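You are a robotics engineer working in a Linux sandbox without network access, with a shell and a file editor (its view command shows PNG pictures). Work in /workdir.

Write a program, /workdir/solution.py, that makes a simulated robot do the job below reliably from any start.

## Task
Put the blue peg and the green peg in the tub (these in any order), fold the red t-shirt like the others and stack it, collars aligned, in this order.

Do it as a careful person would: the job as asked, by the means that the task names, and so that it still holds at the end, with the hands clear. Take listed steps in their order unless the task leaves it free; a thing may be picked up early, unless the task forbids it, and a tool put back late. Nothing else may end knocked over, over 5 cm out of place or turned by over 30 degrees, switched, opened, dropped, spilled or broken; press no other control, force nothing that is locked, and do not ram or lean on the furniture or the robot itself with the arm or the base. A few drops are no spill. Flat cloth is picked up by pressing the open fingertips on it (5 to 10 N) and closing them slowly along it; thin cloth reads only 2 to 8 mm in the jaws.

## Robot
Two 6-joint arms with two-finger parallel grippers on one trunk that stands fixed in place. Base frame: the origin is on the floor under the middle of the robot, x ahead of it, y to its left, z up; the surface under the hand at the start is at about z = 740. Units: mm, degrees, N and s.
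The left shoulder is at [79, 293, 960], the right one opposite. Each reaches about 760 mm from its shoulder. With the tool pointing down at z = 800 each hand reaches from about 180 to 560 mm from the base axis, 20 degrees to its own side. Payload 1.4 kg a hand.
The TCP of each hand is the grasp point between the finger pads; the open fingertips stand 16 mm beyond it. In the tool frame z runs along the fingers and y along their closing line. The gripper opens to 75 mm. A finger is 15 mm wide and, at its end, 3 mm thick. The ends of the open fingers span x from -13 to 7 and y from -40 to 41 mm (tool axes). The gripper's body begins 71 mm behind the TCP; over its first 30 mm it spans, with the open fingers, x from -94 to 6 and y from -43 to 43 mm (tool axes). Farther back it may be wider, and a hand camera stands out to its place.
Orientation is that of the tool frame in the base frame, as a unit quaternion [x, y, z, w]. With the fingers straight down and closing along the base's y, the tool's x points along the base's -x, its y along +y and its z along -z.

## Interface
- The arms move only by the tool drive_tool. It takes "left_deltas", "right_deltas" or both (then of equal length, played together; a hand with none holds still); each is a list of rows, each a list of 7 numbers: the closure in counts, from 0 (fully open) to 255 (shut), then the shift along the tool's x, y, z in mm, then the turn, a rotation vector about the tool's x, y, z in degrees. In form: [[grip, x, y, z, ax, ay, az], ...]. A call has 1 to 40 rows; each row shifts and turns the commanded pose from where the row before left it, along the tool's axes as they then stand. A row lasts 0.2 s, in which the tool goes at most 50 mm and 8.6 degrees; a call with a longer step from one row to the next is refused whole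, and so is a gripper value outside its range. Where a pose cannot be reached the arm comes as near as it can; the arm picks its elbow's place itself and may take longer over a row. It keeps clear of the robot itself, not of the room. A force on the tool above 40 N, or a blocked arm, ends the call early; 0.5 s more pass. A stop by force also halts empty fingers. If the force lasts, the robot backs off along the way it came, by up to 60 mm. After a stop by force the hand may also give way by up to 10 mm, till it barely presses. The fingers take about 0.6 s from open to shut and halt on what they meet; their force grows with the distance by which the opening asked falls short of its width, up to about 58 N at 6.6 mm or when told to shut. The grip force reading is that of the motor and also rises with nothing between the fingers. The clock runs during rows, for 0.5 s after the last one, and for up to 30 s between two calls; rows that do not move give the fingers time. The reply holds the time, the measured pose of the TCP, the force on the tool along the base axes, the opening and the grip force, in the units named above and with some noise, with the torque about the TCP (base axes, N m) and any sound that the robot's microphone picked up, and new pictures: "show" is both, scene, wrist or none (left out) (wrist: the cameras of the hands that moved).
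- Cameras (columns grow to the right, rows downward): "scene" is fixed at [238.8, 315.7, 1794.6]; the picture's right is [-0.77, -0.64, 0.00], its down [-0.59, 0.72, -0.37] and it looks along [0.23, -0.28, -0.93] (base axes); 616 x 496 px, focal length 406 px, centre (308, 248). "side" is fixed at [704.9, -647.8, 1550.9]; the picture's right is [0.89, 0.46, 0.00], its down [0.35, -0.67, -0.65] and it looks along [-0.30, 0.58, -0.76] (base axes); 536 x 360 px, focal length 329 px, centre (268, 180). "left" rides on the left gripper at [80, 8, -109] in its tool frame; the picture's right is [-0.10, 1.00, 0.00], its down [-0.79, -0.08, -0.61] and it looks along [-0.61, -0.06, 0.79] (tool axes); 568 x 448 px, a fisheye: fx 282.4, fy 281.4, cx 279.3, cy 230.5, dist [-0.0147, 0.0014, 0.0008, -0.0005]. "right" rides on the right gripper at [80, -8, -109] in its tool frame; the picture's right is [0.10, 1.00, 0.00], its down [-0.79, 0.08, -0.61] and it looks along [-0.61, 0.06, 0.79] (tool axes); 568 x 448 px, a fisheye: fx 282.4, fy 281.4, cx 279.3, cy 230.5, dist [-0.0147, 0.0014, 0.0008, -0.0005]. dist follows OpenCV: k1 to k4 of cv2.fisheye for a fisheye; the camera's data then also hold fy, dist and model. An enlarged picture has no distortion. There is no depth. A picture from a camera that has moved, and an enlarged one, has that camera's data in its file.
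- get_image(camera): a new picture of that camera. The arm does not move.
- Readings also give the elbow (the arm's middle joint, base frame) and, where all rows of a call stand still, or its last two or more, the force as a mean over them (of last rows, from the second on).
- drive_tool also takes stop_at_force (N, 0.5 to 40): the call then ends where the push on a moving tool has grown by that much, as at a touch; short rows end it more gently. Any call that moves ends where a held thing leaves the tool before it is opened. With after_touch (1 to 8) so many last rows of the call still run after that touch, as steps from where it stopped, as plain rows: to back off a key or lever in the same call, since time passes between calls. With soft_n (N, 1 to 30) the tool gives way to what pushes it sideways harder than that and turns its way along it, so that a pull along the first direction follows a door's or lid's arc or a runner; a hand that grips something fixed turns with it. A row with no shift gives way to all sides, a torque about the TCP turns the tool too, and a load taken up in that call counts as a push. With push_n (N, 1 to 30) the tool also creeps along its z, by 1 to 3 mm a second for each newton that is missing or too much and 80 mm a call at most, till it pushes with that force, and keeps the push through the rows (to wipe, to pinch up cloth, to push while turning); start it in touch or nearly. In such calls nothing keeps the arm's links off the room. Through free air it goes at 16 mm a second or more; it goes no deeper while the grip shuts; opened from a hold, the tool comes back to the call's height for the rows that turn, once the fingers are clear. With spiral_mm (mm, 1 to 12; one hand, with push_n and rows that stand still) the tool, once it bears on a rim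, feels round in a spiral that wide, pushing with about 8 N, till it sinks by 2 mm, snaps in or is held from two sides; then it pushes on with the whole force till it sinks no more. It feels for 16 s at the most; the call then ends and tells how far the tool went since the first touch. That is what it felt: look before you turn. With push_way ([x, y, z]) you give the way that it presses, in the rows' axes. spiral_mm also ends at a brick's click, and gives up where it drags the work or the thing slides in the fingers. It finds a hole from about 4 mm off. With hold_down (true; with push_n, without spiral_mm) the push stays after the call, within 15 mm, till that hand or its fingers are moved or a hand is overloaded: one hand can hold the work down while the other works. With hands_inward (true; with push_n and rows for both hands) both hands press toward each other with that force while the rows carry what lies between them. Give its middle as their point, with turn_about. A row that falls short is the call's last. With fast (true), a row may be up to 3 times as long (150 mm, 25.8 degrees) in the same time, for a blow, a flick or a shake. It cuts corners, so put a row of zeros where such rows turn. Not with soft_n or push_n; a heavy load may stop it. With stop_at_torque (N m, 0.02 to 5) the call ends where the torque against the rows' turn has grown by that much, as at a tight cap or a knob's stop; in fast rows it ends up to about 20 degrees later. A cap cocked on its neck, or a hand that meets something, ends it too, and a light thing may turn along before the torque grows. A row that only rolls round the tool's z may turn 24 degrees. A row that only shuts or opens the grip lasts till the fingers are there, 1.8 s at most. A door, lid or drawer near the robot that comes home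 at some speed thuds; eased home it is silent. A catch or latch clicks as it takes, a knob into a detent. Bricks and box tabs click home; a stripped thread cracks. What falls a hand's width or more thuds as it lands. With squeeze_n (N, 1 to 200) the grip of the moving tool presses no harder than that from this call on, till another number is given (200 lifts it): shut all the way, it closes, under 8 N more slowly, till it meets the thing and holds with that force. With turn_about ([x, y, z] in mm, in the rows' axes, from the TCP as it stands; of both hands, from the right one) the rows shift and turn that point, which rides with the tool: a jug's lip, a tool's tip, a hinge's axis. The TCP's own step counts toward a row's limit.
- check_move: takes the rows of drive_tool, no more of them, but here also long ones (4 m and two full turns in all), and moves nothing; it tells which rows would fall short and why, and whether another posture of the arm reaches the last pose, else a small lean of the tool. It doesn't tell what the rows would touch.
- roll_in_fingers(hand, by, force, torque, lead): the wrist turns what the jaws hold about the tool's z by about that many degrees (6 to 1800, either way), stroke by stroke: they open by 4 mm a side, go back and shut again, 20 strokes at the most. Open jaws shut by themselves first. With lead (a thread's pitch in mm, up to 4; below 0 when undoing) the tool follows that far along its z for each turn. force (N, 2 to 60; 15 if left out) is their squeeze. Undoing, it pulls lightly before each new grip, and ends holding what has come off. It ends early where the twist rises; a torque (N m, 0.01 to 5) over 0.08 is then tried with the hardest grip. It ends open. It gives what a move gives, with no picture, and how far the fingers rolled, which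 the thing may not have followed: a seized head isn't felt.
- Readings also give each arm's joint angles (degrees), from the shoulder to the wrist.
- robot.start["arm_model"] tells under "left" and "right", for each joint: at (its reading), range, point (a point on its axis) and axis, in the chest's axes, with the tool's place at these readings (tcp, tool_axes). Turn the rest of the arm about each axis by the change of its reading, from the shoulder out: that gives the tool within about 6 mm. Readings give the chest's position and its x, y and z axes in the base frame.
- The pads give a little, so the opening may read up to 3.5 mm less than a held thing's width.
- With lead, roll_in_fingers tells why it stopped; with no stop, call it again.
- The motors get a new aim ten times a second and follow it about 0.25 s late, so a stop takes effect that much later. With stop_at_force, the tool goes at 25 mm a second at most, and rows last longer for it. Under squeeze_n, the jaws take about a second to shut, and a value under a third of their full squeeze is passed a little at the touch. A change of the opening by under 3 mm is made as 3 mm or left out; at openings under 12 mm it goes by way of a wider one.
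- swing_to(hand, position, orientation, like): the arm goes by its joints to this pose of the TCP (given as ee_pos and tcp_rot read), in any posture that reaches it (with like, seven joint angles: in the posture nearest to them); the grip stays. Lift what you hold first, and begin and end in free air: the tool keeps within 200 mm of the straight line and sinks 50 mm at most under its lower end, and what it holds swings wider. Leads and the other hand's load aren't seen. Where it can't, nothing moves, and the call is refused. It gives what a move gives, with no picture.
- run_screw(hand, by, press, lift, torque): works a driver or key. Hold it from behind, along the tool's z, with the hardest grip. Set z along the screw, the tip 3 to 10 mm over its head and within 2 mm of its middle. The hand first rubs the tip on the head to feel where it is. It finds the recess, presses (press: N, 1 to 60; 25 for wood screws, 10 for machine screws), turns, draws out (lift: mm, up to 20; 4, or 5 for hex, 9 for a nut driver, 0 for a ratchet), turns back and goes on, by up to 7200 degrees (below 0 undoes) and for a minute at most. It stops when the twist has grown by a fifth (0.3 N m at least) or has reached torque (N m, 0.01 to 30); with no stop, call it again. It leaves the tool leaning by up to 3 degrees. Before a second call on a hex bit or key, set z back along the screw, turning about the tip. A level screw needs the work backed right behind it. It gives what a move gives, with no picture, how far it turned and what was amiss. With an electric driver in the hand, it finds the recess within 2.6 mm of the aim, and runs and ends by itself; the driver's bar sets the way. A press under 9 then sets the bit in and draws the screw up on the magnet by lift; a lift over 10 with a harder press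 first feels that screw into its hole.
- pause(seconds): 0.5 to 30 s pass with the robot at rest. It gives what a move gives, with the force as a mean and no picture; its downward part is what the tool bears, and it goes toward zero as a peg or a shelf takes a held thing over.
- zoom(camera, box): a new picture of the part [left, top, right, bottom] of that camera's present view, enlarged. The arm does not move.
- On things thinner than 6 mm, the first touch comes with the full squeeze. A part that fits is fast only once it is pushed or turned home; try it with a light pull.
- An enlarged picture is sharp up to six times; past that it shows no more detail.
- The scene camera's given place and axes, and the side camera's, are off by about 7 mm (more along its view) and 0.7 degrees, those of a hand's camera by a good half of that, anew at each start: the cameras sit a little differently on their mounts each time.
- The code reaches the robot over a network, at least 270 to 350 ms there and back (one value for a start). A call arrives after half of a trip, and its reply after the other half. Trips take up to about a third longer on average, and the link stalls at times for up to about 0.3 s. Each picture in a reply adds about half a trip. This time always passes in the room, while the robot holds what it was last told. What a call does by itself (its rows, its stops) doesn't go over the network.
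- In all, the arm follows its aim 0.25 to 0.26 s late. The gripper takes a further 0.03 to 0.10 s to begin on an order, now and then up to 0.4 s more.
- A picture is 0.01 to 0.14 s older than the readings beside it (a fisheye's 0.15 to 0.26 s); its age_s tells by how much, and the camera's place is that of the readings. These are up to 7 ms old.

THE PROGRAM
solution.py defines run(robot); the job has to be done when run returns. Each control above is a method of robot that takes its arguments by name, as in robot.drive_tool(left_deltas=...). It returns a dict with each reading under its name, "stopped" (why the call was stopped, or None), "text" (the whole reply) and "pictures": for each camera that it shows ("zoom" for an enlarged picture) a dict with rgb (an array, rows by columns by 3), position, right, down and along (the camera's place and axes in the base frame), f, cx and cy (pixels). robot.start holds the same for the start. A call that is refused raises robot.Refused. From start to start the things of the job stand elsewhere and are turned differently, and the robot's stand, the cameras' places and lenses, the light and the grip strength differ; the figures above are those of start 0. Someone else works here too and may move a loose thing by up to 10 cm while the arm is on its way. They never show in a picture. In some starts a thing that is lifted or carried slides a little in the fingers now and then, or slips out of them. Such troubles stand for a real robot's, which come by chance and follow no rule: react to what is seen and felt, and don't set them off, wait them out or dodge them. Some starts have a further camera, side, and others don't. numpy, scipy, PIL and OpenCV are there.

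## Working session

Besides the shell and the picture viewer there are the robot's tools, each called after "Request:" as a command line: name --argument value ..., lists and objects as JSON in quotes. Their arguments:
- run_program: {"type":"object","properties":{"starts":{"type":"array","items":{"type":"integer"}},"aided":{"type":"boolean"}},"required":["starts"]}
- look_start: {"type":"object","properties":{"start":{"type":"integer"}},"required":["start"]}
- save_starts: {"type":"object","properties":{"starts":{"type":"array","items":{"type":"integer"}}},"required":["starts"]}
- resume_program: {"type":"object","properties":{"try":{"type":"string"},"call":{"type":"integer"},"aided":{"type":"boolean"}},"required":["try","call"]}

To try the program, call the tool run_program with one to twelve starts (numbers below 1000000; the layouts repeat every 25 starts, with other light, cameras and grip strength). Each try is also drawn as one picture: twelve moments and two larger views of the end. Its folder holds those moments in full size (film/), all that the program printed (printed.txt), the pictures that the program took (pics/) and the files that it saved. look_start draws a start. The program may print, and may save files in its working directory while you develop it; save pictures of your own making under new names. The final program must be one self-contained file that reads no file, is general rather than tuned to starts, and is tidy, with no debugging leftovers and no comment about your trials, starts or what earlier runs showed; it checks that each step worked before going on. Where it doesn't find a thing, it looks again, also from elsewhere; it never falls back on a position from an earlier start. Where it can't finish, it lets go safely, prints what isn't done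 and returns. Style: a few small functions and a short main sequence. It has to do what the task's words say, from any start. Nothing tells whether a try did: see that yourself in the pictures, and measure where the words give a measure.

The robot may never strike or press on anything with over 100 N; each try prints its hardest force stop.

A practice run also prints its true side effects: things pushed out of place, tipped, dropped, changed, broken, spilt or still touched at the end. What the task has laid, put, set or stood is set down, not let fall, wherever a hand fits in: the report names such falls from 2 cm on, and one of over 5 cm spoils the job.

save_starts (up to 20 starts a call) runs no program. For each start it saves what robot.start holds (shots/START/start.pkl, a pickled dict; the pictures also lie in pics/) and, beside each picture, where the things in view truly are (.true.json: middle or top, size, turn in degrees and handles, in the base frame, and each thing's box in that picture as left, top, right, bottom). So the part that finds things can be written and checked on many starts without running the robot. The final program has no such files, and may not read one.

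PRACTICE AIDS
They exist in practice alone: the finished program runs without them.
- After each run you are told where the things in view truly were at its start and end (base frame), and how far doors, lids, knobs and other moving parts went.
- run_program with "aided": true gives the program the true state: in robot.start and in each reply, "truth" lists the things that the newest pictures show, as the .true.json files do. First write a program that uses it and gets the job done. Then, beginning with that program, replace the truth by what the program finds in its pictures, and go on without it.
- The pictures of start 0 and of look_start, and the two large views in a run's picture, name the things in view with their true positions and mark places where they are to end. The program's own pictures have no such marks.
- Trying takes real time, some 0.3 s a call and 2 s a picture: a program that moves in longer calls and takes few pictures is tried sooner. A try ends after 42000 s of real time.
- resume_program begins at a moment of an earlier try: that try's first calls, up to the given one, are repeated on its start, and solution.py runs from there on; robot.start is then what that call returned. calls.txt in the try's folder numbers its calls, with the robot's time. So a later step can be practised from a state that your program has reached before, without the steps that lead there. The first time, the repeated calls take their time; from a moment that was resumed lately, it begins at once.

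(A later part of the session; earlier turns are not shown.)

```bash
cd /workdir/dev; cat cloth.py
```

```text
# ---------------------------------------------------------------- folding

COLLAR_X = 203.0
BITE = 42.0


class Shirt:
    """The red t-shirt: its measures when flat, and its frame and outline as last seen."""

    def __init__(self, rig):
        self.outline = red_outline(rig, MIDDLE, 400, CLOTH)
        self.frame, flat = flat_shirt(self.outline)
        u, v = flat[:, 0], np.abs(flat[:, 1])
        self.length = np.median(u[(u > 0.9 * u.max()) & (v < 120)])
        self.half = np.median(v[(u > 0.6 * self.length) & (u < 0.9 * self.length)])
        sleeve = np.c_[u, v][v > self.half + 15]
        self.cuff = sleeve[sleeve[:, 1].argmax()], sleeve[(sleeve @ [1, 0.3]).argmax()]
        say('SHIRT',self.frame.origin,round(self.frame.yaw,1),round(self.length),round(self.half),*self.cuff)

    def half_outline(self, side):
        """The outline in the shirt's frame, with v counted toward this side."""
        return self.frame.local(self.outline) * [1, side]

    def look(self, rig, marks):
        """See the shirt anew, knowing it by those parts of its outline that have kept their shape."""
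        self.outline = red_outline(rig, self.frame.world(self.length / 2, 0), 340, CLOTH + 2)
        self.frame = follow(self.frame, marks, self.outline)
        say('LOOK',self.frame.origin,round(self.frame.yaw,1),*[np.array([int(np.max(self.half_outline(s)[abs(self.half_outline(s)[:,0]-u)<4,1],initial=0)) for u in (35,100,160,220,280,340,400,425)]) for s in (1,-1)])


def red_outline(rig, centre, radius, height):
    rig.park()
    picture = rig.look(centre, radius)
    say_picture(rig,picture,centre,radius,height)
    return on_plane(picture, red_contour(picture), height)


def check_unmoved(picture, outline):
    seen = on_plane(picture, edge_pixels(picture), CLOTH + 2)
    seen = seen[np.linalg.norm(seen - picture["position"][:2], axis=1) < 280]
    say('unmoved',len(seen),len(seen) and round(np.median(cKDTree(outline).query(seen)[0]),1))
    if len(seen) > 100 and np.median(cKDTree(outline).query(seen)[0]) > 25:
        raise Trouble("the red t-shirt is not where it was seen")


def slide_into_reach(rig):
    """Draw the flat shirt along under the fingertips till both its ends can be worked on."""
    for _ in range(2):
        shirt = Shirt(rig)
        pull = COLLAR_X - shirt.frame.origin[0]
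        if -15 < pull < 10:
            return shirt
        u, stage = 80 if pull < 0 else shirt.length - 50, {}
        for arm in rig.arms.values():
            place = shirt.frame.world(u, 115 * SIDE[arm.name])
            frame = arm.least_lean([at(place, TABLE + 60), at(place + [pull, 0], TABLE + 30)], 0)
            stage[arm] = jaws_at(place, np.zeros(2), frame, 50.0, CLOTH)
            rig.approach(arm, place)
        rig.together(raised(stage, 55))
        errors = rig.touch_down(stage)
        rig.move({arm: [dict(tip=key["tip"] + [pull, 0, errors[arm]], press=P['spress'], step=7), dict(rows=1),
                        dict(tip=key["tip"] + [pull, 0, 30], press=0.0, step=15)] for arm, key in stage.items()})
        rig.retreat(*stage)
    return Shirt(rig)


def jaws_at(inner, outward, frame, gap, floor, **more):
    """One fingertip on the floor at inner, the other one outward of it."""
    return dict(tip=at(inner + outward * gap / 2, floor + 7 * abs(frame[2, 0])), frame=frame, gap=gap, **more)


def raised(stage, height):
    return {arm: dict(key, tip=key["tip"] + height * UP) for arm, key in stage.items()}


def pinch_edges(rig, shirt, edges, depth=BITE, spare=20):
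    """Gather edges (arm: place, outward direction, tool axes) against the inner fingers. Gives the depth."""
    def stage(gap, **more):
        return {arm: jaws_at(edge - bite * outward, outward, frame, gap, floors[arm], **more)
                for arm, (edge, outward, frame) in edges.items()}

    for arm, (edge, _, _) in edges.items():
        rig.approach(arm, edge)
    for more in (0, 7, 13):
        bite, gap, floors = depth + more, depth + more + spare, dict.fromkeys(edges, TABLE + 2)
        pictures = rig.together(raised(stage(gap), 55), dict.fromkeys(edges, {}), show="wrist")["pictures"]
        for arm in edges:
            check_unmoved(mounted(pictures[arm.name], arm, arm.reading, arm.q), shirt.outline)
        floors = {arm: TABLE + 2 + error for arm, error in rig.touch_down(stage(gap)).items()}
        rig.together(*[stage(gap * share, press=2.0) for share in np.linspace(7 / 8, 0, 8)],
                     stage(SHUT, rows=2), stage(SHUT, press=0.0))
        if all(arm.width > 1.2 for arm in edges):
            return bite
        say('MISSED')
        rig.move({arm: [dict(gap=30.0, rows=2), dict(tip=arm.goal["tip"] + 30 * UP)] for arm in edges})
    raise Trouble("the cloth would not be pinched")


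def turn_over(rig, arm, end, frame, rise, wipe):
    """Carry a pinched edge along an arc, let it go and stroke it flat."""
    start, keys = arm.goal, []
    for share in np.linspace(0.1, 1, 10):
        key = blend(start, dict(start, tip=end, frame=frame), (1 - np.cos(np.pi * share)) / 2)
        keys.append(dict(key, tip=key["tip"] + UP * rise * np.sin(np.pi * share), step=25))
    rig.move({arm: keys})
    let_go(rig, {arm: wipe})


def let_go(rig, wipes):
    routes = {}
    for arm, wipe in wipes.items():
        end = arm.goal["tip"] + wipe
        back = unit(arm.base - end[:2])
        routes[arm] = [dict(gap=26.0, rows=2), dict(rows=2), dict(tip=end, step=12),
                       dict(tip=end + at(10 * back, 25), step=15), dict(tip=end + at(30 * back, 55))]
    rig.move(routes)
    rig.retreat(*wipes)


def nearer_arm(rig, *places):
    return min(rig.arms.values(), key=lambda arm: max(np.linalg.norm(place - arm.base) for place in places))


def fold_hem(rig, shirt, side, crease):
    """Turn the lower part of one side in."""
    outline = shirt.half_outline(side)
    outline = outline[outline[:, 0] > 0.55 * shirt.length]
    corner = outline[(outline @ [0.6, 1.0]).argmax()]

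    def edge_point(distance):
        ring = outline[np.abs(np.linalg.norm(outline - corner, axis=1) - distance) < 4]
        return ring[(ring @ [-1, 0.3]).argmax()]

    yaw = shirt.frame.yaw + side * np.clip(0.6 * bearing(edge_point(15) - edge_point(65)), -5, 20)
    edge, outward = shirt.frame.world(*edge_point(P['back']) * [1, side]), along(yaw + 90 * side)
    end = at(shirt.frame.world(shirt.length - P['back'], (2 * crease - shirt.half + BITE - P['more']) * side), CLOTH + 12)
    wipe = at(P['wipe'] * along(shirt.frame.yaw - side * P['wdir']), P['wrise'])
    arm = nearer_arm(rig, edge, (end + wipe)[:2])
    first = arm.least_lean([at(edge - BITE * outward, CLOTH), at(edge, CLOTH + 50)], yaw)
    last = arm.least_lean([end + wipe, end + 40 * UP], shirt.frame.yaw - 10 * side,
                          least=int(np.degrees(np.arccos(-first[2, 2]))))
    say('hem',arm.name,first[:,2],last[:,2])
    pinch_edges(rig, shirt, {arm: (edge, outward, first)})
    turn_over(rig, arm, end, last, P['rise'], wipe)


def fold_sleeve(rig, shirt, side, crease):
    """Lay a sleeve over onto the back, which turns the upper part of that side in."""
    arm, outline = rig.left if side > 0 else rig.right, shirt.half_outline(side)
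    upper, lower = shirt.cuff
    middle, turn = upper + P['share'] * (lower - upper), bearing(lower - upper)
    edge = shirt.frame.world(*(middle + outline[outline[:, 1].argmax()] - upper) * [1, side])
    before, after = shirt.frame.yaw + side * turn, shirt.frame.yaw - side * turn
    bite = pinch_edges(rig, shirt, {arm: (edge, along(before + 90 * side), attitude(before))}, P['sbite'])
    u, v = middle - bite * along(turn + 90)
    end = at(shirt.frame.world(u, (2 * crease - v + P['short']) * side), CLOTH + 14)
    wipe = at(P['swipe'] * along(after - 90 * side), 4)
    last = arm.least_lean([end + 70 * UP, end + wipe], after, bearing(end[:2] - arm.base))
    turn_over(rig, arm, end, last, 0.85 * (v - crease), wipe)


def fold_side(rig, shirt, side, crease):
    """Fold one side in along the line v = crease."""
    marks = shirt.frame.local(shirt.outline)[shirt.half_outline(side)[:, 1] < 55][::2]
    for _ in range(6):
        u, v = shirt.half_outline(side).T
        try:
            if v[u > 0.8 * shirt.length].max() > crease + 30:
                fold_hem(rig, shirt, side, crease)
            elif v.max() > crease + 70:
                fold_sleeve(rig, shirt, side, crease)
            else:
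                return
        except Trouble as trouble:
            let_go_safely(rig, trouble)
        shirt.look(rig, marks)
    raise Trouble("a side of the red t-shirt is not folded in")


def fold_collar(rig, shirt):
    """Lift the strip by its shoulders and lay its upper half over the lower one."""
    frame, grips = shirt.frame, {}
    for arm in rig.arms.values():
        u, v = shirt.half_outline(SIDE[arm.name]).T
        across = v[(u > 35) & (u < 60)].max() - P['margin']
        grips[arm] = u[np.abs(v - across) < 4].min(), across
        rig.approach(arm, frame.world(100, 230 * SIDE[arm.name]))
    shoulders = np.mean([u for u, _ in grips.values()])
    say('shoulders',np.array(list(grips.values())).ravel())

    def axes(arm, pitch, roll=0.0):
        return attitude(frame.yaw - 90 * SIDE[arm.name], pitch, roll * SIDE[arm.name])

    def stage(u, height, pitch, roll=0.0):
        return {arm: dict(tip=at(frame.world(u + edge - shoulders, (v + P['spread']) * SIDE[arm.name]), TABLE + height),
                          frame=axes(arm, pitch, roll), step=25) for arm, (edge, v) in grips.items()}

    rig.together(stage(60, 100, 24))
    held = shoulders + pinch_edges(rig, shirt, {arm: (frame.world(u, v * SIDE[arm.name]), -frame.axes[0], axes(arm, 24))
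                                                for arm, (u, v) in grips.items()}, P['cbite'], 14)
    rig.together(stage(held, 60, 24), stage(held - 10, P['h'], 30))
    picture = rig.look(frame.world(280, 0), 220)
    u, v = frame.local(on_plane(picture, red_contour(picture), CLOTH)).T
    crease, radius = u[np.abs(v) < 50].max() - shirt.length / 2, shirt.length / 2 - held + P['over']
    say('crease',crease)
    way = []
    for angle in np.linspace(0.2, np.pi / 2, 7):
        slack = 1 - P['slack'] * np.sin(2 * angle)
        way.append(stage(crease + slack * radius * np.sin(angle), 30 + slack * (radius - 22) * np.cos(angle),
                         30 - 4 * angle, P['croll'] * angle / 1.57))
    rig.together(*way[:4],show='wrist'); side_view(rig,frame.world(150,0),200)
    rig.together(*way[4:],show='wrist')
    let_go(rig, dict.fromkeys(grips, at(P['cwipe'] * frame.axes[0], 0)))
    return frame.world(crease + shirt.length / 4, 0)


# ---------------------------------------------------------------- stacking

PILE_TOP = TABLE + 42
HAND_CAMERA, CAMERA_LEAST_X = np.array([80.0, 0.0, -109.0]), 190.0
SCOOP_TILT, SCOOP_GAP = 66, 50.0


def squared(outline, yaw):
    """Middle frame and size of a roughly rectangular outline, headed near yaw."""
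    hull = cv2.approxPolyDP(cv2.convexHull(outline.astype(np.float32)), 2, True)[:, 0]
    edges = (np.roll(hull, 1, 0) - hull) @ [1, 1j]
    turn = np.degrees(np.angle(np.sum(np.abs(edges) ** 2 * np.exp(4j * np.angle(edges))))) / 4
    return boxed(outline, yaw + wrap(turn - yaw, 90))


def yellow_outline(picture, centre=np.array([330.0, 0.0]), radius=650):
    rgb, places = top_view(picture, centre, radius, PILE_TOP - 8, 2.0)
    strength = yellowness(dict(rgb=rgb)) * (rgb.max(2) > 45) * (np.abs(places[..., 0] - 350) < 230)
    level = (cv2.blur(strength, (45, 45)).max() + np.median(strength[strength > 0])) / 2
    found = contours(cv2.morphologyEx((strength > level).astype(np.uint8), cv2.MORPH_OPEN, np.ones((3, 3))))
    if found and area(found[0]) * 4 > 10000:
        return places[tuple(found[0].astype(int).T[::-1])]
    return None


def view_from_above(rig, place):
    arm, tip = rig.right, at(place, 990)
    rig.approach(arm, place)
    frame = arm.least_lean([tip], -90, bearing(place - arm.base))
    picture = rig.peek(arm, dict(tip=tip, frame=frame, gap=OPEN))
    rig.park(arm)
    return picture


def find_pile(rig):
    """Frame at the middle of the top folded shirt, headed toward its collar, and its size."""
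    place = centroid(rig.find(yellow_outline, "the pile"))
    outline = yellow_outline(view_from_above(rig, place), place, 260)
    if outline is None:
        raise Trouble("the pile is not where it was seen")
    pile, size = boxed(outline, mirror_axis(outline).yaw)
    if pile.local(centroid(outline))[0] > 2:
        pile = Frame(pile.origin, wrap(pile.yaw + 180))
    say('PILE hand',pile.origin,round(pile.yaw,1),size,pile.local(centroid(outline)))
    seen = yellow_outline(rig.look(pile.origin, 220), pile.origin, 200)
    if seen is not None:
        pile = Frame(follow(pile, pile.local(outline), seen).origin, pile.yaw)
    say('PILE',pile.origin)
    return pile, size + 8


def side_hold(arm, packet, u, v, splay, floor, tilt, gap=SHUT, back=0.0, rear=0.0, **more):
    """Fingers pointing in from the packet's side, the lower one at (u, v) on the floor, or back from there."""
    outward, angle, spread = packet.yaw + 90 * SIDE[arm.name] + splay, np.radians(tilt), max(gap, 10) / 2
    place = packet.world(u, v * SIDE[arm.name]) + along(outward) * (back - spread * np.cos(angle))
    frame = spin(at(packet.axes[1], 0) * np.radians(rear)) @ leaning(wrap(outward + 90, 180), outward + 180, tilt)
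    return dict(tip=at(place, floor + (3 + spread) * np.sin(angle)), gap=gap, frame=frame, **more)


def plan_landing(rig, pile, v):
    """The best hold, and the place nearest to the pile, at which the left hand can lay the packet."""
    arm = rig.left

    def cost(choice):
        return np.sum(((np.array(choice) - [P['g'], 3, 0, 0]) / [6, 8, 16, 25]) ** 2)

    for u, ahead, aside, splay in sorted(product(range(P['g'] - 10, 125, 5), range(-7, 30, 5), range(0, 90, 8),
                                                 range(-30, 50, 10)), key=cost):
        target = Frame(pile.world(ahead, aside), pile.yaw)
        low, high = (side_hold(arm, target, u, v, splay, PILE_TOP + height, P['ltilt'], rear=rear)
                     for height, rear in ((8, 0), (45, P['rear'])))
        if within_reach(arm, high, low):
            tcp, axes = arm.chain(arm.inverse(low["tip"], low["frame"])[0])[:2]
            if (tcp + axes @ HAND_CAMERA)[0] > CAMERA_LEAST_X:
                say('PLAN',u,ahead,aside,splay)
                return target, u, splay
    raise Trouble("the left hand cannot reach the pile")


def within_reach(arm, *keys):
    return all(arm.reaches(key["tip"], key["frame"], elbow=24) for key in keys)


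def scoop_up(rig, hold):
    """Slide the lower fingers under the packet's sides and shut the jaws."""
    def stage(height, back, gap=SCOOP_GAP, **more):
        return {arm: hold(arm, floors[arm] + height, SCOOP_TILT, gap=gap, back=back, **more) for arm in floors}

    floors, outside = dict.fromkeys(rig.arms.values(), TABLE), P['depth'] + 24
    for arm, key in stage(0, outside + 120).items():
        rig.approach(arm, key["tip"][:2] + [50, 0])
    rig.together(stage(90, outside))
    floors = {arm: TABLE + error for arm, error in rig.touch_down(stage(0, outside)).items()}
    rig.together(stage(10, outside, press=0.0), stage(1, outside - 4, step=4), stage(1, 0, step=7), stage(1, 0))
    rig.together(stage(1, 0, SHUT, rows=6), stage(1, 0, SHUT, rows=3), squeeze_n=25)
    check_packet_held(rig)


def check_packet_held(rig):
    if min(arm.width for arm in rig.arms.values()) < 2:
        raise Trouble("the folded t-shirt is not in both hands")


def lay_off(rig, arm, hold):
    """Open a side hold, and draw the fingers out sideways."""
    opened = hold(gap=26.0, rows=3)
    rig.move({arm: [hold(step=6), opened, dict(rows=2),
                    dict(tip=opened["tip"] + [0, 52 * SIDE[arm.name], 10], step=10)]}, squeeze_n=200, show='wrist')


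def stack(rig, packet, width, pile):
    """Carry the packet in both hands, sagging a little so that it keeps stiff, and lay it on the pile."""
    left, right, v = rig.left, rig.right, width / 2 - P['depth']
    target, u, splay = plan_landing(rig, pile, v)
    goal = Frame(pile.world(pile.local(target.origin)[0], 0), pile.yaw)
    steep, reared = (next(tilt for tilt in range(48, -30, -3) if within_reach(
        right, side_hold(right, goal, u, v + 52, 0, PILE_TOP + 20, tilt),
        side_hold(right, goal, u + P['ahead'], v - 2 * P['sag'], 0, PILE_TOP + P['H'], tilt, rear=rear))) for rear in (0, P['rear']))
    first_splay = np.clip(splay, -20, 25)

    def stage(frame, floor, sag, share=1.0, **more):
        return {left: side_hold(left, frame, u, v, first_splay + (splay - first_splay) * share, floor,
                                SCOOP_TILT + (P['ltilt'] - SCOOP_TILT) * share, **more),
                right: side_hold(right, frame, u, v - 2 * sag, 0, floor, 55 + (steep + (reared - steep) * more.get('rear',0) / 20 - 55) * share, **more)}

    high, rear = PILE_TOP + P['H'], P['rear']
    overs = (Frame(target.world(ahead, aside), target.yaw)
             for aside, ahead in product(range(0, 150, 10), range(P['ahead'], -1, -10)))
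    over = next((frame for frame in overs if within_reach(left, stage(frame, high, 0, rear=rear)[left])), target)
    say('steep',steep,reared,'over',target.local(over.origin))
    scoop_up(rig, lambda arm, *more, **named: side_hold(arm, packet, u, v, first_splay * (arm is left), *more, **named))
    way = [stage(Frame(packet.world(0, -P['sag']), packet.yaw), TABLE + 100, P['sag'], 0, rear=rear, step=12)]
    for share in (0.25, 0.5, 0.75, 1):
        frame = Frame(packet.origin + (over.origin - packet.origin) * share, packet.yaw + (over.yaw - packet.yaw) * share)
        way.append(stage(frame, high, P['sag'], share, rear=rear, step=25))
    rig.together(*way, show='wrist'); side_view(rig,pile.world(110,0),220)
    check_packet_held(rig)
    rig.together(stage(target, PILE_TOP + 45, P['sag'], rear=rear, step=10),
                 stage(target, PILE_TOP + 22, P['sag'] / 3, rear=rear / 2, step=6), show='wrist')
    errors = {arm: arm.shortfall()[2] for arm in (left, right)}
    rig.together({arm: stage(target, PILE_TOP + 8 + errors[arm], P['loose'], step=6)[arm] for arm in errors}, show='wrist')
    for arm, frame in ((left, target), (right, goal)):
        lay_off(rig, arm, lambda **more: stage(frame, PILE_TOP + 8 + errors[arm], P['loose'], **more)[arm])
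    rig.retreat(left, right)


def find_packet(rig, place, yaw):
    """Frame at the middle of the folded shirt's crease, and its width where it is to be held."""
    outline = red_outline(rig, place, 240, TABLE + 14)
    box, size = squared(outline, yaw)
    u, v = box.local(outline).T
    crease = np.percentile(u[(u < 0) & (np.abs(v) < 60)], 30)
    beside = np.abs(u - crease - 90) < 45
    left, right = np.median(v[beside & (v > 0)]), np.median(v[beside & (v < 0)])
    say('PACKET',box.origin,round(box.yaw,1),size,'fill',round(area(outline)/size.prod(),2),'sides',round(left),round(right)); dump(rig,'packet')
    return Frame(box.world(crease, (left + right) / 2), box.yaw), left - right


def check_stacked(rig, pile, size):
    picture = view_from_above(rig, pile.origin)
    outline = on_plane(picture, red_contour(picture), PILE_TOP + 12)
    say_picture(rig,picture,pile.origin,200,PILE_TOP+12)
    local = pile.local(outline)
    say('RESULT',local.min(0)+size/2,local.max(0)-size/2,round(squared(outline,pile.yaw)[0].yaw-pile.yaw,1))
    if np.abs(np.r_[local.min(0) + size / 2, local.max(0) - size / 2]).max() > 25:
        raise Trouble("the red t-shirt does not lie square on the pile")


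def fold_and_stack(rig):
    _, size = find_pile(rig)
    shirt = slide_into_reach(rig)
    first = -1 if shirt.frame.world(shirt.length, 0)[1] > 0 else 1
    for side in (first, -first):
        fold_side(rig, shirt, side, size[1] / 2)
    place = fold_collar(rig, shirt)
    pile, _ = find_pile(rig)
    packet, width = find_packet(rig, place, shirt.frame.yaw)
    stack(rig, packet, width, Frame(pile.world(-size[0] / 2, P['side']), pile.yaw))
    check_stacked(rig, pile, size)
```

```bash
cd /workdir/dev; cat dbg.py; echo ------; cat e15.py; echo ------; cat e14.py
```

```text
# ---- development helpers
import os,time,pickle,sys
np.set_printoptions(precision=1,suppress=True,linewidth=200)
T0=time.time()
def say(*a):
    with open('log.txt','a') as f: print(f'[{time.time()-T0:5.0f}]',*a,file=f)
_move=Rig.move
def _logged(self,routes,step=35.0,**o):
    f=sys._getframe(1)
    while f.f_code.co_name in ('together','peek'): f=f.f_back
    tag=f.f_code.co_name
    try: return _move(self,routes,step,**o)
    finally:
        r=self.reply
        odd=[l for l in r['text'].split('\n') if not l.startswith(('time_s','left_','right_','chest','left joints','right joints'))]
        if odd: say('TEXT',odd)
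        for arm in routes:
            tip,fr=arm.pose()
            if hasattr(arm,'aim'):
              with open('lag.txt','a') as f: print(arm.name[0],round(tip[2]),arm.goal['press'],*np.degrees(np.r_[arm.q,np.radians(arm.lead),arm.aim-arm.q]).round(2),*(arm.reading[0]-arm.chain(arm.q)[0]).round(1),tag,file=f)
            say(f"{r['time_s']:6.1f}",tag,arm.name[0],'goal',arm.goal['tip'],'off',tip-arm.goal['tip'],'rot',np.degrees(turn_between(arm.goal['frame'],fr)),'F',np.array(r[arm.name+'_wrist_force']),'w',arm.width,r['stopped'] or '')
Rig.move=_logged
SIDECAM={}
def side_view(rig,c,rad,name=None):
    if 'p' not in SIDECAM:
        try: SIDECAM['p']=rig.robot.start['pictures'].get('side') or rig.robot.get_image(camera='side')['pictures']['side']
        except Exception: SIDECAM['p']=rig.scene
    p=SIDECAM['p'];px=project(p,np.array([at(np.array(c[:2])+rad*along(a),z) for a in range(0,360,30) for z in (740,740+rad/2)]))
    size=np.array(p['rgb'].shape[1::-1]);box=np.r_[np.clip(px.min(0),0,size-20),np.clip(px.max(0),20,size)]
    return rig.robot.zoom(camera='scene' if p is rig.scene else 'side',box=[int(b) for b in box])['pictures']['zoom']
def ortho(p,z,c,rad,name,s=1.0):
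    xs=np.arange(c[0]+rad,c[0]-rad,-s);ys=np.arange(c[1]+rad,c[1]-rad,-s)
    X=np.stack([*np.meshgrid(xs,ys,indexing='ij'),np.full((len(xs),len(ys)),z)],-1);uv=project(p,X).astype(np.float32)
    im=cv2.remap(np.ascontiguousarray(p['rgb'][:,:,::-1]),uv[...,0],uv[...,1],cv2.INTER_LINEAR)
    for x in range(0,1000,50):
        for y in range(-1000,1000,50): cv2.circle(im,(int((ys[0]-y)/s),int((xs[0]-x)/s)),1,(255,255,0) if x%100 or y%100 else (0,255,255),-1)
    cv2.imwrite(name+'.png',im)
COUNT=[0]
def say_picture(rig,p,c,rad,z):
    rad=min(rad,290) if rad>250 else 170; name='o%02d'%COUNT[0] if rad>250 else ('final' if z>780 else 'packet'); COUNT[0]+=1
    ortho(p,z,c,rad,name,rad/300); dump(rig,name)
def dump(rig,name,**extra):
    st=dict(scene_error=rig.scene_error.tolist(),arms={n:(a.joint_error.tolist(),a.camera_error.tolist(),a.command[0].tolist(),a.command[1].tolist(),float(a.goal['gap'])) for n,a in rig.arms.items()},parked=[a.name for a in rig.parked],t=rig.reply['time_s'],**extra)
    with open('state_'+name+'.txt','w') as f: f.write(repr(st))
def restore(rig,st):
    rig.scene_error=np.array(st['scene_error'])
    for n,a in rig.arms.items():
        j,t,p,R,g=st['arms'][n];a.joint_error=np.array(j);a.camera_error=np.array(t);a.restart((np.array(p),np.array(R)),g)
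    rig.parked={rig.arms[n] for n in st['parked']};rig.reply=rig.robot.start

def start_no(): return int(os.getcwd().split('start')[-1].split('_')[0])

def run(robot):
    import traceback
    try: experiment(robot)
    except Exception: say('FAILED',traceback.format_exc()[-700:])
DEBUG=False
------

P=dict(spress=3.,back=75,more=-5,wipe=45,wdir=90,wrise=10,rise=55,short=-10,margin=13,spread=6,h=275,over=26,croll=-10,
       depth=37,ltilt=74,H=100,sag=13,ahead=0,loose=1,side=-8,g=90,rear=0,share=0.3,sbite=32,swipe=50,sroll=0,cbite=42,slack=0.15,cwipe=0)
SB=dict(); SC=dict(sbite=42,swipe=55); SD=dict(sbite=30,swipe=45,share=.5)
VARIANTS={0:{**SB,'slack':.28,'cwipe':25,'g':90,'rear':20,'ahead':20},
 1:{**SC,'slack':.15,'cbite':32,'g':90},
 2:{**SD,'slack':.28,'cbite':32,'g':80},
 3:{**SB,'slack':.15,'cwipe':25,'g':80,'ahead':20},
 4:{**SC,'slack':.28,'g':100,'rear':20},
 5:{**SD,'slack':.15,'cbite':32,'cwipe':25,'g':90,'sag':4},
 7:{**SB,'slack':.28,'cbite':32,'g':90,'sag':20},
 8:{**SC,'slack':.15,'cwipe':25,'g':100,'rear':20,'sag':4},
 9:{**SD,'slack':.28,'cwipe':25,'g':90,'rear':20},
 10:{**SB,'slack':.15,'cbite':32,'g':80,'rear':20,'ahead':20,'sag':20},
 11:{**SC,'slack':.28,'cbite':32,'cwipe':25,'g':90,'ahead':20},
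 6:{**SD,'slack':.15,'g':90}}
def experiment(robot):
    rig=Rig(robot); P.update(VARIANTS[start_no()%25]); say(VARIANTS[start_no()%25])
    say('fit',calibrate(rig)); dump(rig,'cal')
    try: fold_and_stack(rig)
    finally: side_view(rig,[320,-410],220)
------

P=dict(spress=3.,back=75,more=-5,wipe=45,wdir=90,wrise=10,rise=55,short=15,margin=13,spread=8,h=275,over=24,croll=-10,
       d=5,depth=37,ltilt=74,H=100,sag=13,ahead=20,stretch=1)
VARIANTS=[{},dict(over=34,d=10),dict(sag=19,ahead=0),dict(over=18,d=0,ahead=40)]
def experiment(robot):
    rig=Rig(robot); P.update(VARIANTS[start_no()//25%len(VARIANTS)]); say(VARIANTS[start_no()//25%len(VARIANTS)])
    say('fit',calibrate(rig)); dump(rig,'cal')
    try:
        stow_peg(rig,'blue',TUB_FLOOR); stow_peg(rig,'green',TUB_FLOOR+12)
    except Trouble as t: say('PEGFAIL',t)
    try: fold_and_stack(rig)
    finally: side_view(rig,[320,-410],220)
```

```bash
cd /workdir/dev; cat pegs.py; cat mock.py; cat sheet.py
```

```text
# ---------------------------------------------------------------- pegs

PEG_LENGTH, PEG_HEIGHT = 82.0, 15.0
TUB_SIZE, TUB_RIM, TUB_FLOOR = np.array([130.0, 100.0]), TABLE + 50, TABLE + 4
CARRY = TUB_RIM + 30
PEG_GAP, PEG_SQUEEZE = 50.0, 15
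RELAY = np.array([400.0, 0.0])


def tint(picture, colour):
    r, g, b = channels(picture)
    own, other = (b, g) if colour == "blue" else (g, b)
    return (own - np.maximum(r, other)) / own


def covered(picture, measure, level, place):
    """Whether there is cloth of a colour round a place."""
    return np.mean(measure(dict(rgb=top_view(picture, place, 40, TABLE + 10, 2.0)[0])) > level) > 0.1


def find_peg(picture, colour, centre=MIDDLE, radius=650):
    """Frame along the peg of this colour, or None."""
    rgb, places = top_view(picture, centre, radius + 50, TABLE + PEG_HEIGHT / 2, 1.5)
    strength, best = tint(dict(rgb=rgb), colour), (2.2, None)
    for level in (0.35, 0.25, 0.17, 0.1, 0.0, -0.2):
        _, labels, stats, _ = cv2.connectedComponentsWithStats((strength > level).astype(np.uint8))
        for label in np.flatnonzero((stats[:, 4] > 200) & (stats[:, 2:4].max(1) < 75)):
            blob = (labels == label).astype(np.uint8)
            ring = cv2.dilate(blob, np.ones((15, 15))) - cv2.dilate(blob, np.ones((7, 7)))
            own, around = np.percentile(strength[blob > 0], 80), np.percentile(strength[ring > 0], 80)
            points = places[blob > 0]
            frame, size = boxed(points, bearing(np.linalg.svd(points - points.mean(0), full_matrices=False)[2][0]))
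            misfit = abs(size[0] - PEG_LENGTH) / 8 + abs(size[1] - 26) / 12 + max(0, 0.3 - own + around) * 8
            near = np.linalg.norm(frame.origin - centre) < radius and 150 < frame.origin[0] < 850
            if misfit < best[0] and own > 0.08 and near and not covered(picture, yellowness, 0.28, frame.origin):
                best = misfit, frame
    return best[1]


def find_tub(picture, centre=MIDDLE, radius=550):
    """Frame along the tub, known by its bright rim, or None."""
    rgb, places = top_view(picture, centre, radius + 90, TUB_RIM, 2.0)
    light = np.log(cv2.GaussianBlur(rgb.astype(np.float32), (0, 0), 0.7).min(2) + 10)
    seen = cv2.erode((rgb.max(2) > 12).astype(np.uint8), np.ones((7, 7)))
    slopes = np.dstack(np.gradient(light)) * seen[..., None]
    slopes = (slopes / (np.linalg.norm(slopes, axis=2, keepdims=True) + 0.03)).astype(np.float32)
    grid = np.dstack(np.mgrid[-90:91:2, -90:91:2])
    best = 0.38, None
    for yaw in range(-180, 0, 3):
        corner = np.abs(Frame([0, 0], yaw).local(grid)) - TUB_SIZE / 2 + 20
        outside = np.linalg.norm(np.maximum(corner, 0), axis=2) + np.minimum(corner.max(2), 0) - 20
        rim = np.exp(-((outside + 1.5) / 3) ** 2) + 0.7 / (1 + np.exp(np.clip(outside, -30, 30)))
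        pattern = np.dstack(np.gradient(rim)).astype(np.float32)
        match = cv2.matchTemplate(slopes, pattern, cv2.TM_CCORR) / np.linalg.norm(pattern, axis=2).sum()
        row, column = np.unravel_index(match.argmax(), match.shape)
        if match[row, column] > best[0]:
            best = match[row, column], Frame(places[row + 45, column + 45], yaw)
    say('tub',best[0])
    return best[1]


def same_place(a, b):
    return np.linalg.norm(a.origin - b.origin) < 15 and abs(wrap(a.yaw - b.yaw, 180)) < 15


def low_tip(xy, floor, frame, gap):
    """The fingertips' place at which the lower one just clears the floor."""
    return at(xy, floor + 2 + gap / 2 * abs(frame[2, 1]) + 8 * abs(frame[2, 0]))


def grip_axes(arm, xy, yaw, spare=0):
    """Tool axes for working at a place or a little beyond it, with the jaws closing across a direction."""
    heading = bearing(xy - arm.base)
    tips = [at(xy, TABLE), at(xy + spare * along(heading), CARRY + 10)]
    return arm.least_lean(tips, heading + wrap(yaw - heading, 180), heading)


def check_held(arm):
    if arm.width < 6:
        raise Trouble("the peg is not in the jaws")


def take_peg(rig, arm, colour, peg):
    """Grip a peg across its middle and lift it. Gives its axis in the tool's frame."""
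    rig.approach(arm, peg.origin)
    for _ in range(4):
        frame, expected = grip_axes(arm, peg.origin, peg.yaw), peg
        picture = rig.peek(arm, dict(tip=at(peg.origin, TABLE) - 85 * frame[:, 2], frame=frame, gap=PEG_GAP))
        peg = find_peg(picture, colour, peg.origin, 130)
        if peg is None:
            raise Trouble(f"the {colour} peg is not where it was seen")
        say('peg',colour,peg.origin,round(peg.yaw),'was',expected.origin,round(expected.yaw))
        if same_place(peg, expected):
            break
    frame = grip_axes(arm, peg.origin, peg.yaw)
    floor = TABLE + rig.touch_down({arm: dict(tip=low_tip(peg.origin, TABLE, frame, PEG_GAP), frame=frame)})[arm]
    floor += 8 if covered(picture, redness, 0.24, peg.origin) else 0
    place = peg.origin + arm.shortfall()[:2] / 2
    rig.move({arm: [dict(tip=low_tip(place, floor, frame, PEG_GAP), press=0.0, rows=2),
                    dict(tip=low_tip(place, floor, frame, 22), gap=SHUT, rows=4), dict(rows=3)]}, squeeze_n=PEG_SQUEEZE)
    rig.move({arm: [dict(tip=at(peg.origin, CARRY), step=20)]})
    check_held(arm)
    return frame.T @ at(along(peg.yaw), 0)


def set_down(rig, arm, tip, frame):
    """Lower the held peg from above this place, let it go and rise again."""
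    rig.move({arm: [dict(tip=at(tip, CARRY), frame=frame, step=30), dict(rows=1), dict(tip=tip + 14 * UP, step=12)]})
    check_held(arm)
    rig.move({arm: [dict(tip=tip + arm.shortfall(), step=6), dict(rows=1), dict(gap=34.0, rows=2), dict(rows=2)]})
    rig.move({arm: [dict(tip=at(tip, CARRY), step=15)]}, squeeze_n=200)


def pass_across(rig, colour, peg):
    """With the left hand, lay a peg where the right one can take it."""
    arm = rig.left
    take_peg(rig, arm, colour, peg)
    frame = spin(UP * np.radians(bearing(RELAY - arm.base) - bearing(peg.origin - arm.base))) @ arm.goal["frame"]
    set_down(rig, arm, low_tip(RELAY, CLOTH + 4, frame, 34), frame)
    rig.retreat(arm)


def tub_pose(arm, tub, floor, axis):
    """The lowest pose of the hand at which peg and fingers fit into the tub's opening."""
    fingers = np.array([[x, y * (20 + back / 4), -back] for back in range(0, 90, 5)
                        for x, y in product((7, -13 - 0.93 * back), (-1, 1))])
    peg = np.array([axis * end * PEG_LENGTH / 2 + [0, side, 0] for end, side in product((-1, 1), (-12, 12))])
    poses = []
    for turn, spare in product((0, -12, 12, -25, 25), (0, 12, 25)):
        try:
            frame = grip_axes(arm, tub.origin, tub.yaw + turn, spare)
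        except Trouble:
            continue
        points = np.r_[peg, fingers] @ frame.T
        for height in np.arange(floor + 5 - points[:, 2].min(), TUB_RIM, 2):
            box, size = boxed(points[height + points[:, 2] < TUB_RIM + 4, :2], tub.yaw)
            if (size < TUB_SIZE - 24).all():
                if arm.reaches(at(tub.origin - box.origin, CARRY + 20), frame, elbow=28):
                    poses.append((at(tub.origin - box.origin, height), frame))
                break
    if not poses:
        raise Trouble("the hand does not fit into the tub")
    return min(poses, key=lambda pose: pose[0][2])


def lies_in(tub, picture, colour):
    rgb, places = top_view(picture, tub.origin, 80, TUB_FLOOR + PEG_HEIGHT, 1.0)
    inside = (np.abs(tub.local(places)) < TUB_SIZE / 2).all(2) & (rgb.max(2) > 40)
    say('in tub',np.count_nonzero((tint(dict(rgb=rgb), colour) > 0.15) & inside))
    return np.count_nonzero((tint(dict(rgb=rgb), colour) > 0.15) & inside) > 200


def put_in_tub(rig, colour, peg, tub, floor):
    """With the right hand, lay a peg in the tub. Tells whether it is seen there."""
    arm = rig.right
    axis = take_peg(rig, arm, colour, peg)
    heading = bearing(tub.origin - arm.base)
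    rig.move({arm: [dict(tip=at(arm.base + 400 * along(heading), CARRY + 30), frame=attitude(heading))]}, step=30)
    for _ in range(4):
        (tip, frame), expected = tub_pose(arm, tub, floor, axis), tub
        picture = rig.peek(arm, dict(tip=at(tip, CARRY + 20), frame=frame, step=30))
        check_held(arm)
        tub = find_tub(picture, tub.origin, 130) or find_tub(rig.look(tub.origin, 250), tub.origin, 150) or tub
        say('TUB',tub.origin,tub.yaw,'was',expected.origin,expected.yaw,'tip',tip,frame[:,2])
        if same_place(tub, expected):
            break
    set_down(rig, arm, *tub_pose(arm, tub, floor, axis))
    picture = rig.peek(arm, dict(tip=arm.way_up()))
    rig.park(arm)
    return lies_in(tub, picture, colour)


def stow_peg(rig, colour, floor):
    for _ in range(7):
        try:
            peg = rig.find(lambda picture: find_peg(picture, colour), f"the {colour} peg")
            tub = rig.find(find_tub, "the tub")
            if (np.abs(tub.local(peg.origin)) < TUB_SIZE / 2 + 5).all():
                return
            if peg.origin[1] > 0 and np.linalg.norm(peg.origin - rig.right.base) > 520:
                pass_across(rig, colour, peg)
            elif put_in_tub(rig, colour, peg, tub, floor):
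                return
        except Trouble as trouble:
            let_go_safely(rig, trouble)
    raise Trouble(f"the {colour} peg is not in the tub")


def let_go_safely(rig, trouble):
    """Set down whatever the hands still hold, open them and park the arms."""
    print("trouble:", trouble)
    say('TROUBLE',trouble)
    busy = [arm for arm in rig.arms.values() if arm not in rig.parked]
    holding = [arm for arm in busy if arm.goal["gap"] == SHUT and arm.width > 1.2]
    if holding:
        with suppress(Trouble):
            rig.move({arm: [dict(tip=at(arm.goal["tip"], TABLE + 10), press=0.0, step=10)] for arm in holding},
                     stop_at_force=14)
    for arm in busy:
        with suppress(Trouble):
            rig.move({arm: [dict(gap=34.0, press=0.0, rows=3), dict(rows=2)]}, squeeze_n=200)
        for height in range(int(arm.goal["tip"][2]) + 20, int(CARRY) + 20, 20):
            with suppress(Trouble):
                rig.move({arm: [dict(tip=at(arm.goal["tip"], height))]})
        with suppress(Trouble):
            rig.move({arm: [dict(tip=arm.way_up())]})
    rig.park()
import sys,os,pickle,json,importlib.util,traceback,copy
import numpy as np,cv2
from scipy.spatial.transform import Rotation
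def load_solution():
    sp=importlib.util.spec_from_file_location('sol','/workdir/solution.py'); S=importlib.util.module_from_spec(sp); sp.loader.exec_module(S); return S
FLAT=np.array([(0,55),(22,125),(35,165),(111,256),(199,200),(185,164),(443,163)],float)
def side_poly(stage):
    return [FLAT,np.array([(0,55),(22,125),(100,196),(160,232),(220,170),(280,105),(340,88),(443,80)]),np.array([(0,55),(22,96),(160,90),(443,79)])][stage]
YEL=np.array([(100,0),(112,50),(92,92),(-110,85)],float); YEL=np.r_[YEL,YEL[:0:-1]*[1,-1]]
class Mock:
    class Refused(Exception): pass
    def __init__(s,S,n,shirt=None,pile=None):
        s.S=S; s.start=pickle.load(open(f'/workdir/shots/{n}/start.pkl','rb')); s.arms={k:S.Arm(k,s.start) for k in S.SIDE}
        s.cmd={k:a.reading for k,a in s.arms.items()}; s.w=dict(left=75.,right=75.); s.t=0; s.shirt=shirt; s.pile=pile; s.stage={1:0,-1:0}; s.poly=None; s.warn=set(); s.cache={}
        s.mount={}
        for k,a in s.arms.items():
            p=s.start['pictures'][k]; t,R=a.reading; s.mount[k]=(R.T@(p['position']-t),{x:R.T@np.array(p[x]) for x in('right','down','along')})
    def polygon(s):
        if s.poly is not None: return s.poly
        return s.shirt.origin+np.r_[[[12,0]],side_poly(s.stage[1]),side_poly(s.stage[-1])[::-1]*[1,-1]]@s.shirt.axes
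    def render(s,p):
        S=s.S; im=np.zeros(p['rgb'].shape,np.uint8); im[:]=(140,128,112)
        for poly,z,c in ((s.pile.origin+YEL@s.pile.axes,774,(220,190,60)),(s.polygon(),getattr(s,'z',744),(170,55,60))):
            d=np.concatenate([np.linspace(a,b,30) for a,b in zip(poly,np.roll(poly,-1,0))]); cv2.fillPoly(im,[np.clip(S.project(p,np.c_[d,np.full(len(d),z)]),-5000,5000).round().astype(np.int32)],c)
        return dict(p,rgb=im)
    def reply(s,show=None,hands=()):
        r=dict(stopped=None,text='',time_s=s.t,pictures={})
        for k,a in s.arms.items():
            t,R=a.chain(a.q)[:2]; j=np.zeros(7); j[s.S.JOINTS]=np.degrees(a.q)
            r.update({k+'_joint angles':j,k+'_grip_width':s.w[k],k+'_ee_pos':t,k+'_tcp_rot':Rotation.from_matrix(R).as_quat(),k+'_wrist_force':[0,0,0]})
            if show and k in hands: r['pictures'][k]=s.render(dict(s.start['pictures'][k],position=t+R@s.mount[k][0],**{x:R@v for x,v in s.mount[k][1].items()}))
        return r
    def goto(s,k,t,R,seed):
        a=s.arms[k]; s.cmd[k]=(t,R); a.q,miss=a.inverse(t+R@s.S.FINGERTIP,R,a.q if seed else None); tip=t+R@s.S.FINGERTIP; cam=tip+R@[80,0,-125]
        who=[f.name for f in traceback.extract_stack() if f.filename.endswith('solution.py') and f.name not in('play','move','_logged','together','peek','swing')][-2:]
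        if miss>2: s.warn.add(f'{k} miss {who}')
        if abs(cam[1])<450 and cam[0]<184 and cam[2]<885: s.warn.add(f'{k} camera {who}')
        if abs(tip[1])<450 and tip[2]<850 and tip[0]<170+60*abs(R[0,1])**.5: s.warn.add(f'{k} tip {who}')
    def drive_tool(s,left_deltas=None,right_deltas=None,show=None,**o):
        hands=[]
        for k,rows in (('left',left_deltas),('right',right_deltas)):
            if not rows: continue
            hands.append(k); assert len(rows)<=40
            for g,*d in rows:
                assert np.linalg.norm(d[:3])<=50 and np.linalg.norm(d[3:])<=8.6 and 0<=g<=255
                t,R=s.cmd[k]; s.goto(k,t+R@d[:3],R@s.S.spin(np.radians(d[3:])),True); s.w[k]=max(7,75*(1-g/255))
        s.t+=0.8+0.2*len(left_deltas or right_deltas); return s.reply(show,hands)
    def swing_to(s,hand,position,orientation):
        s.goto(hand,np.array(position),Rotation.from_quat(orientation).as_matrix(),False); s.t+=2; return s.reply()
    def zoom(s,camera,box):
        p=s.start['pictures']['scene']; k=616/max(box[2]-box[0],box[3]-box[1])
        return dict(pictures=dict(zoom=s.render(dict(p,f=p['f']*k,cx=(p['cx']-box[0])*k,cy=(p['cy']-box[1])*k,rgb=np.zeros((int((box[3]-box[1])*k),int((box[2]-box[0])*k),3))))))
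def trial(n,shirt,pile):
    S=load_solution(); S.FRICTION_LAG*=0; S.LAG_PER_REACH*=0; S.STEADY_SAG*=0; S.STIFFNESS*=1e6
    m=Mock(S,n,S.Frame(shirt[:2],shirt[2]),S.Frame(pile[:2],pile[2])); log=[]
    S.say=lambda *a: log.append(' '.join(map(str,a))); S.say_picture=S.dump=S.side_view=lambda *a,**k:None
    if hasattr(S,'_move'): S.Rig.move=S._move
    def after(name,fn):
        f=getattr(S,name)
        def g(*a,**k): r=f(*a,**k); fn(*a); return r
        setattr(S,name,g)
    def hem(rig,sh,side,*a): m.stage[side]=1; m.shirt.origin[0]+=9
    def slv(rig,sh,side,*a): m.stage[side]=2
    after('fold_hem',hem); after('fold_sleeve',slv)
    td=S.Rig.touch_down
    def touch(rig,stage):
        who=[f.name for f in traceback.extract_stack()]
        if 'slide_into_reach' in who: m.shirt.origin[0]=S.COLLAR_X
        if 'fold_collar' in who: m.poly=m.shirt.origin+np.array([(50,90),(242,80),(242,-80),(50,-90)])@m.shirt.axes
        return td(rig,stage)
    S.Rig.touch_down=touch
    def col(*a): m.poly=m.shirt.world(140,0)+YEL@m.shirt.axes*1.03; m.z=754
    def stk(*a): m.poly=m.pile.origin+YEL@m.pile.axes*1.03; m.z=794
    after('fold_collar',col); after('stack',stk)
    rig=S.Rig(m); S.P.update(S.VARIANTS.get(n,{}) if isinstance(getattr(S,'VARIANTS',0),dict) else {})
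    try: S.fold_and_stack(rig)
    except Exception: log.append('FAILED '+traceback.format_exc()[-500:])
    return log,m.warn
PILES=[(339,-402,4),(276,-421,-1),(298,-392,3),(355,-392,20),(289,-352,10),(272,-333,-2),(347,-464,-20),(319,-392,0),(291,-449,12),(311,-453,-2),(342,-431,6),(327,-391,11),(290,-488,23)]
if __name__=='__main__':
    import re; os.chdir('/tmp')
    for n in map(int,sys.argv[2:] or range(13)):
        T={t['name']:t for t in json.load(open(f'/workdir/shots/{n}/pics/000_scene.true.json'))['things']}['red t-shirt']
        nk=np.array(T['neck'][:2]); h=np.array(T['own_corners'])[:2,:2].mean(0); yaw=np.degrees(np.arctan2(*(h-nk)[::-1]))
        log,warn=trial(n,(nk[0]-12,nk[1],yaw),PILES[n]); print('==',n,warn or '')
        for l in log:
            if re.search(sys.argv[1],l): print('  ',l)
import sys,glob,cv2,numpy as np,os
# sheet.py cols width glob...   (globs relative to /workdir/runs; 'L' = last run number)
cols=int(sys.argv[1]);W=int(sys.argv[2]);last=sorted(os.listdir('/workdir/runs'))[-1][:3]
fs=[]
for g in sys.argv[3:]:
    g,*sl=g.split('@');f=sorted(glob.glob('/workdir/runs/'+(last+g[1:] if g[0]=='L' else g)))
    fs+=eval('f['+sl[0]+']') if sl else f
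I=[cv2.imread(f) for f in fs];H=int(W*np.median([i.shape[0]/i.shape[1] for i in I]));O=[]
for f,i in zip(fs,I):
    s=min(W/i.shape[1],H/i.shape[0]);i=cv2.resize(i,None,fx=s,fy=s,interpolation=cv2.INTER_AREA)[:H,:W]
    i=cv2.copyMakeBorder(i,0,H-i.shape[0],0,W-i.shape[1],0);cv2.putText(i,f.split('runs/')[1].replace('pics/','').replace('_start','s')[:-4],(3,14),0,.5,(0,255,255),1);O.append(i)
while len(O)%cols:O.append(O[0]*0)
cv2.imwrite('/workdir/m0.png',np.vstack([np.hstack(O[k:k+cols]) for k in range(0,len(O),cols)]));print(len(fs))
```

```bash
cd /workdir/runs; grep -v "^\[.*\] *[0-9.]* " 019_start2/log.txt | tail -12 | cut -c1-250; echo; tail -22 019_start2/log.txt | cut -c1-260; echo; echo; tail -24 019_start8/log.txt | cut -c1-260
```

```text
               for arm, key in stage.items()})
               ^^^^^^^^^^^^^^^^^^^^^^^^^^^^^^^
  File "solution.py", line 539, in _logged
    try: return _move(self,routes,step,**o)
                ~~~~~^^^^^^^^^^^^^^^^^^^^^^
  File "solution.py", line 213, in move
    return self.play(poses, goals, options)
           ~~~~~~~~~^^^^^^^^^^^^^^^^^^^^^^^
  File "solution.py", line 242, in play
    raise Trouble("a hand fell short of its way")
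<run_path>.Trouble: a hand fell short of its way


[ 3218]  177.9 fold_collar r goal [ 291.9 -126.7  840. ] off [ 1.  -1.4 -0.3] rot [0.3 0.3 0.8] F [ 2.8  0.6 -0.1] w 26.1 
[ 3222]  179.4 pinch_edges l goal [222.3  15.6 799.8] off [-0.6  2.4 -0.2] rot [ 0.3  0.2 -0.3] F [ 1.7 -0.2  3.1] w 45.8 
[ 3222]  179.4 pinch_edges r goal [ 257.8 -127.8  799.8] off [-1.5 -0.5  0.2] rot [-0.3 -0.3  0.5] F [ 3.5  0.4 -1.4] w 45.6 
[ 3222] unmoved 169 5.3
[ 3222] unmoved 213 5.7
[ 3241]  183.0 touch_down l goal [222.5  15.3 793.2] off [0. 0. 0.] rot [0. 0. 0.] F [0.7 0.2 0.2] w 45.8 
[ 3241]  183.0 touch_down r goal [ 255.  -130.1  766.1] off [0. 0. 0.] rot [0. 0. 0.] F [ 0.   0.9 -0.1] w 45.6 
[ 3243] FAILED own
    self.move({arm: [dict(key, tip=key["tip"] + 22 * UP), dict(key, step=8), dict(press=5.0, rows=2)]
    ~~~~~~~~~^^^^^^^^^^^^^^^^^^^^^^^^^^^^^^^^^^^^^^^^^^^^^^^^^^^^^^^^^^^^^^^^^^^^^^^^^^^^^^^^^^^^^^^^
               for arm, key in stage.items()})
               ^^^^^^^^^^^^^^^^^^^^^^^^^^^^^^^
  File "solution.py", line 539, in _logged
    try: return _move(self,routes,step,**o)
                ~~~~~^^^^^^^^^^^^^^^^^^^^^^
  File "solution.py", line 213, in move
    return self.play(poses, goals, options)
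           ~~~~~~~~~^^^^^^^^^^^^^^^^^^^^^^^
  File "solution.py", line 242, in play
    raise Trouble("a hand fell short of its way")
<run_path>.Trouble: a hand fell short of its way



[ 3570]  188.1 scoop_up l goal [414.4 107.2 855.6] off [ 9.5  1.1 -7.3] rot [-1.4 -1.7  3.7] F [-7.7 -1.4  1.3] w 50.5 
[ 3570]  188.1 scoop_up r goal [383.9 -97.4 855.6] off [ 0.1  0.5 -0.7] rot [ 0.4 -0.1  0.4] F [ 0.2 -0.8  1.6] w 49.5 
[ 3575]  190.4 touch_down l goal [414.4 107.2 765.6] off [ 2.4  0.9 -0.1] rot [-0.3 -0.4  0.7] F [-9.2  0.9  7.9] w 50.0 
[ 3575]  190.4 touch_down r goal [383.9 -97.4 765.6] off [-2.  -0.6 -1.5] rot [ 0.4  0.3 -0.1] F [-3.6 -1.3  8.4] w 49.2 
[ 3642]  194.2 scoop_up l goal [390.   51.3 766.5] off [4.3 6.7 3.2] rot [ 0.  -0.8 -0.4] F [8.2 2.5 0.8] w 50.5 
[ 3642]  194.2 scoop_up r goal [387.8 -36.6 765.1] off [-1.  -2.2  2.2] rot [-0.1  0.3  0.8] F [-1.9 -2.1  3.4] w 49.5 
[ 3719]  196.9 scoop_up l goal [393.2  58.8 748.2] off [ 1.1 -2.5  5.1] rot [ 0.8 -0.2  0.3] F [-5.6 -0.2  4.2] w 11.0 
[ 3719]  196.9 scoop_up r goal [387.3 -44.7 746.8] off [-0.6  2.   2.4] rot [-0.2  0.1 -1.1] F [-1.9  0.4  3.6] w 8.0 
[ 3719]  196.9 stack l goal [393.2  58.8 748.2] off [ 1.1 -2.5  5.1] rot [ 0.8 -0.2  0.3] F [-5.6 -0.2  4.2] w 11.0 
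[ 3719]  196.9 stack r goal [387.3 -44.7 746.8] off [-0.6  2.   2.4] rot [-0.2  0.1 -1.1] F [-1.9  0.4  3.6] w 8.0 
[ 3733] FAILED ^^^^^
  File "solution.py", line 274, in together
    return self.move({arm: [stage[arm] for stage in stages] for arm in stages[0]}, **options)
           ~~~~~~~~~^^^^^^^^^^^^^^^^^^^^^^^^^^^^^^^^^^^^^^^^^^^^^^^^^^^^^^^^^^^^^^^^^^^^^^^^^
  File "solution.py", line 539, in _logged
    try: return _move(self,routes,step,**o)
                ~~~~~^^^^^^^^^^^^^^^^^^^^^^
  File "solution.py", line 210, in move
    poses = {arm: arm.commands(goals[arm]) for arm in routes}
                  ~~~~~~~~~~~~^^^^^^^^^^^^
  File "solution.py", line 164, in commands
    raise Trouble(f"the {self.name} hand cannot reach {goal['tip'].round()}")
<run_path>.Trouble: the left hand cannot reach [393.  56. 825.]
```

```bash
cd /workdir/runs; grep -A8 "TEXT" 019_start2/log.txt | cut -c1-600 | tail -12; tail -5 019_start2/calls.txt | cut -c1-400; cat 019_start2/printed.txt | tail -20; ls 019_start2 019_start2/pics | head -100
```

```text
74 179.4 s drive_tool
75 180.8 s drive_tool
76 181.8 s swing_to
77 183.0 s swing_to
78 183.3 s zoom
019_start2:
calls.txt
film
film.png
lag.txt
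log.txt
o00.png
o01.png
o02.png
o03.png
o04.png
o05.png
pics
printed.txt
solution.py
state_cal.txt
state_o00.txt
state_o01.txt
state_o02.txt
state_o03.txt
state_o04.txt
state_o05.txt

019_start2/pics:
000_left.json
000_left.png
000_right.json
000_right.png
000_scene.json
000_scene.png
000_side.json
000_side.png
003_zoom.json
003_zoom.png
006_left.json
006_left.png
007_left.json
007_left.png
008_left.json
008_left.png
010_left.json
010_left.png
011_left.json
011_left.png
013_left.json
013_left.png
017_right.json
017_right.png
018_right.json
018_right.png
020_right.json
020_right.png
021_right.json
021_right.png
023_right.json
023_right.png
024_right.json
024_right.png
027_zoom.json
027_zoom.png
030_right.json
030_right.png
033_zoom.json
033_zoom.png
034_zoom.json
034_zoom.png
046_zoom.json
046_zoom.png
048_right.json
048_right.png
058_zoom.json
058_zoom.png
061_right.json
061_right.png
070_zoom.json
070_zoom.png
073_left.json
073_left.png
082_zoom.json
082_zoom.png
084_left.json
084_left.png
094_zoom.json
094_zoom.png
099_left.json
099_left.png
099_right.json
099_right.png
103_zoom.json
103_zoom.png
```

```bash
cd /workdir/dev; python3 sheet.py 5 400 '019_start*/final.png'; cp ../m0.png ../m1.png; python3 sheet.py 4 480 '019_start*/packet.png'
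```

```text
10
11
```

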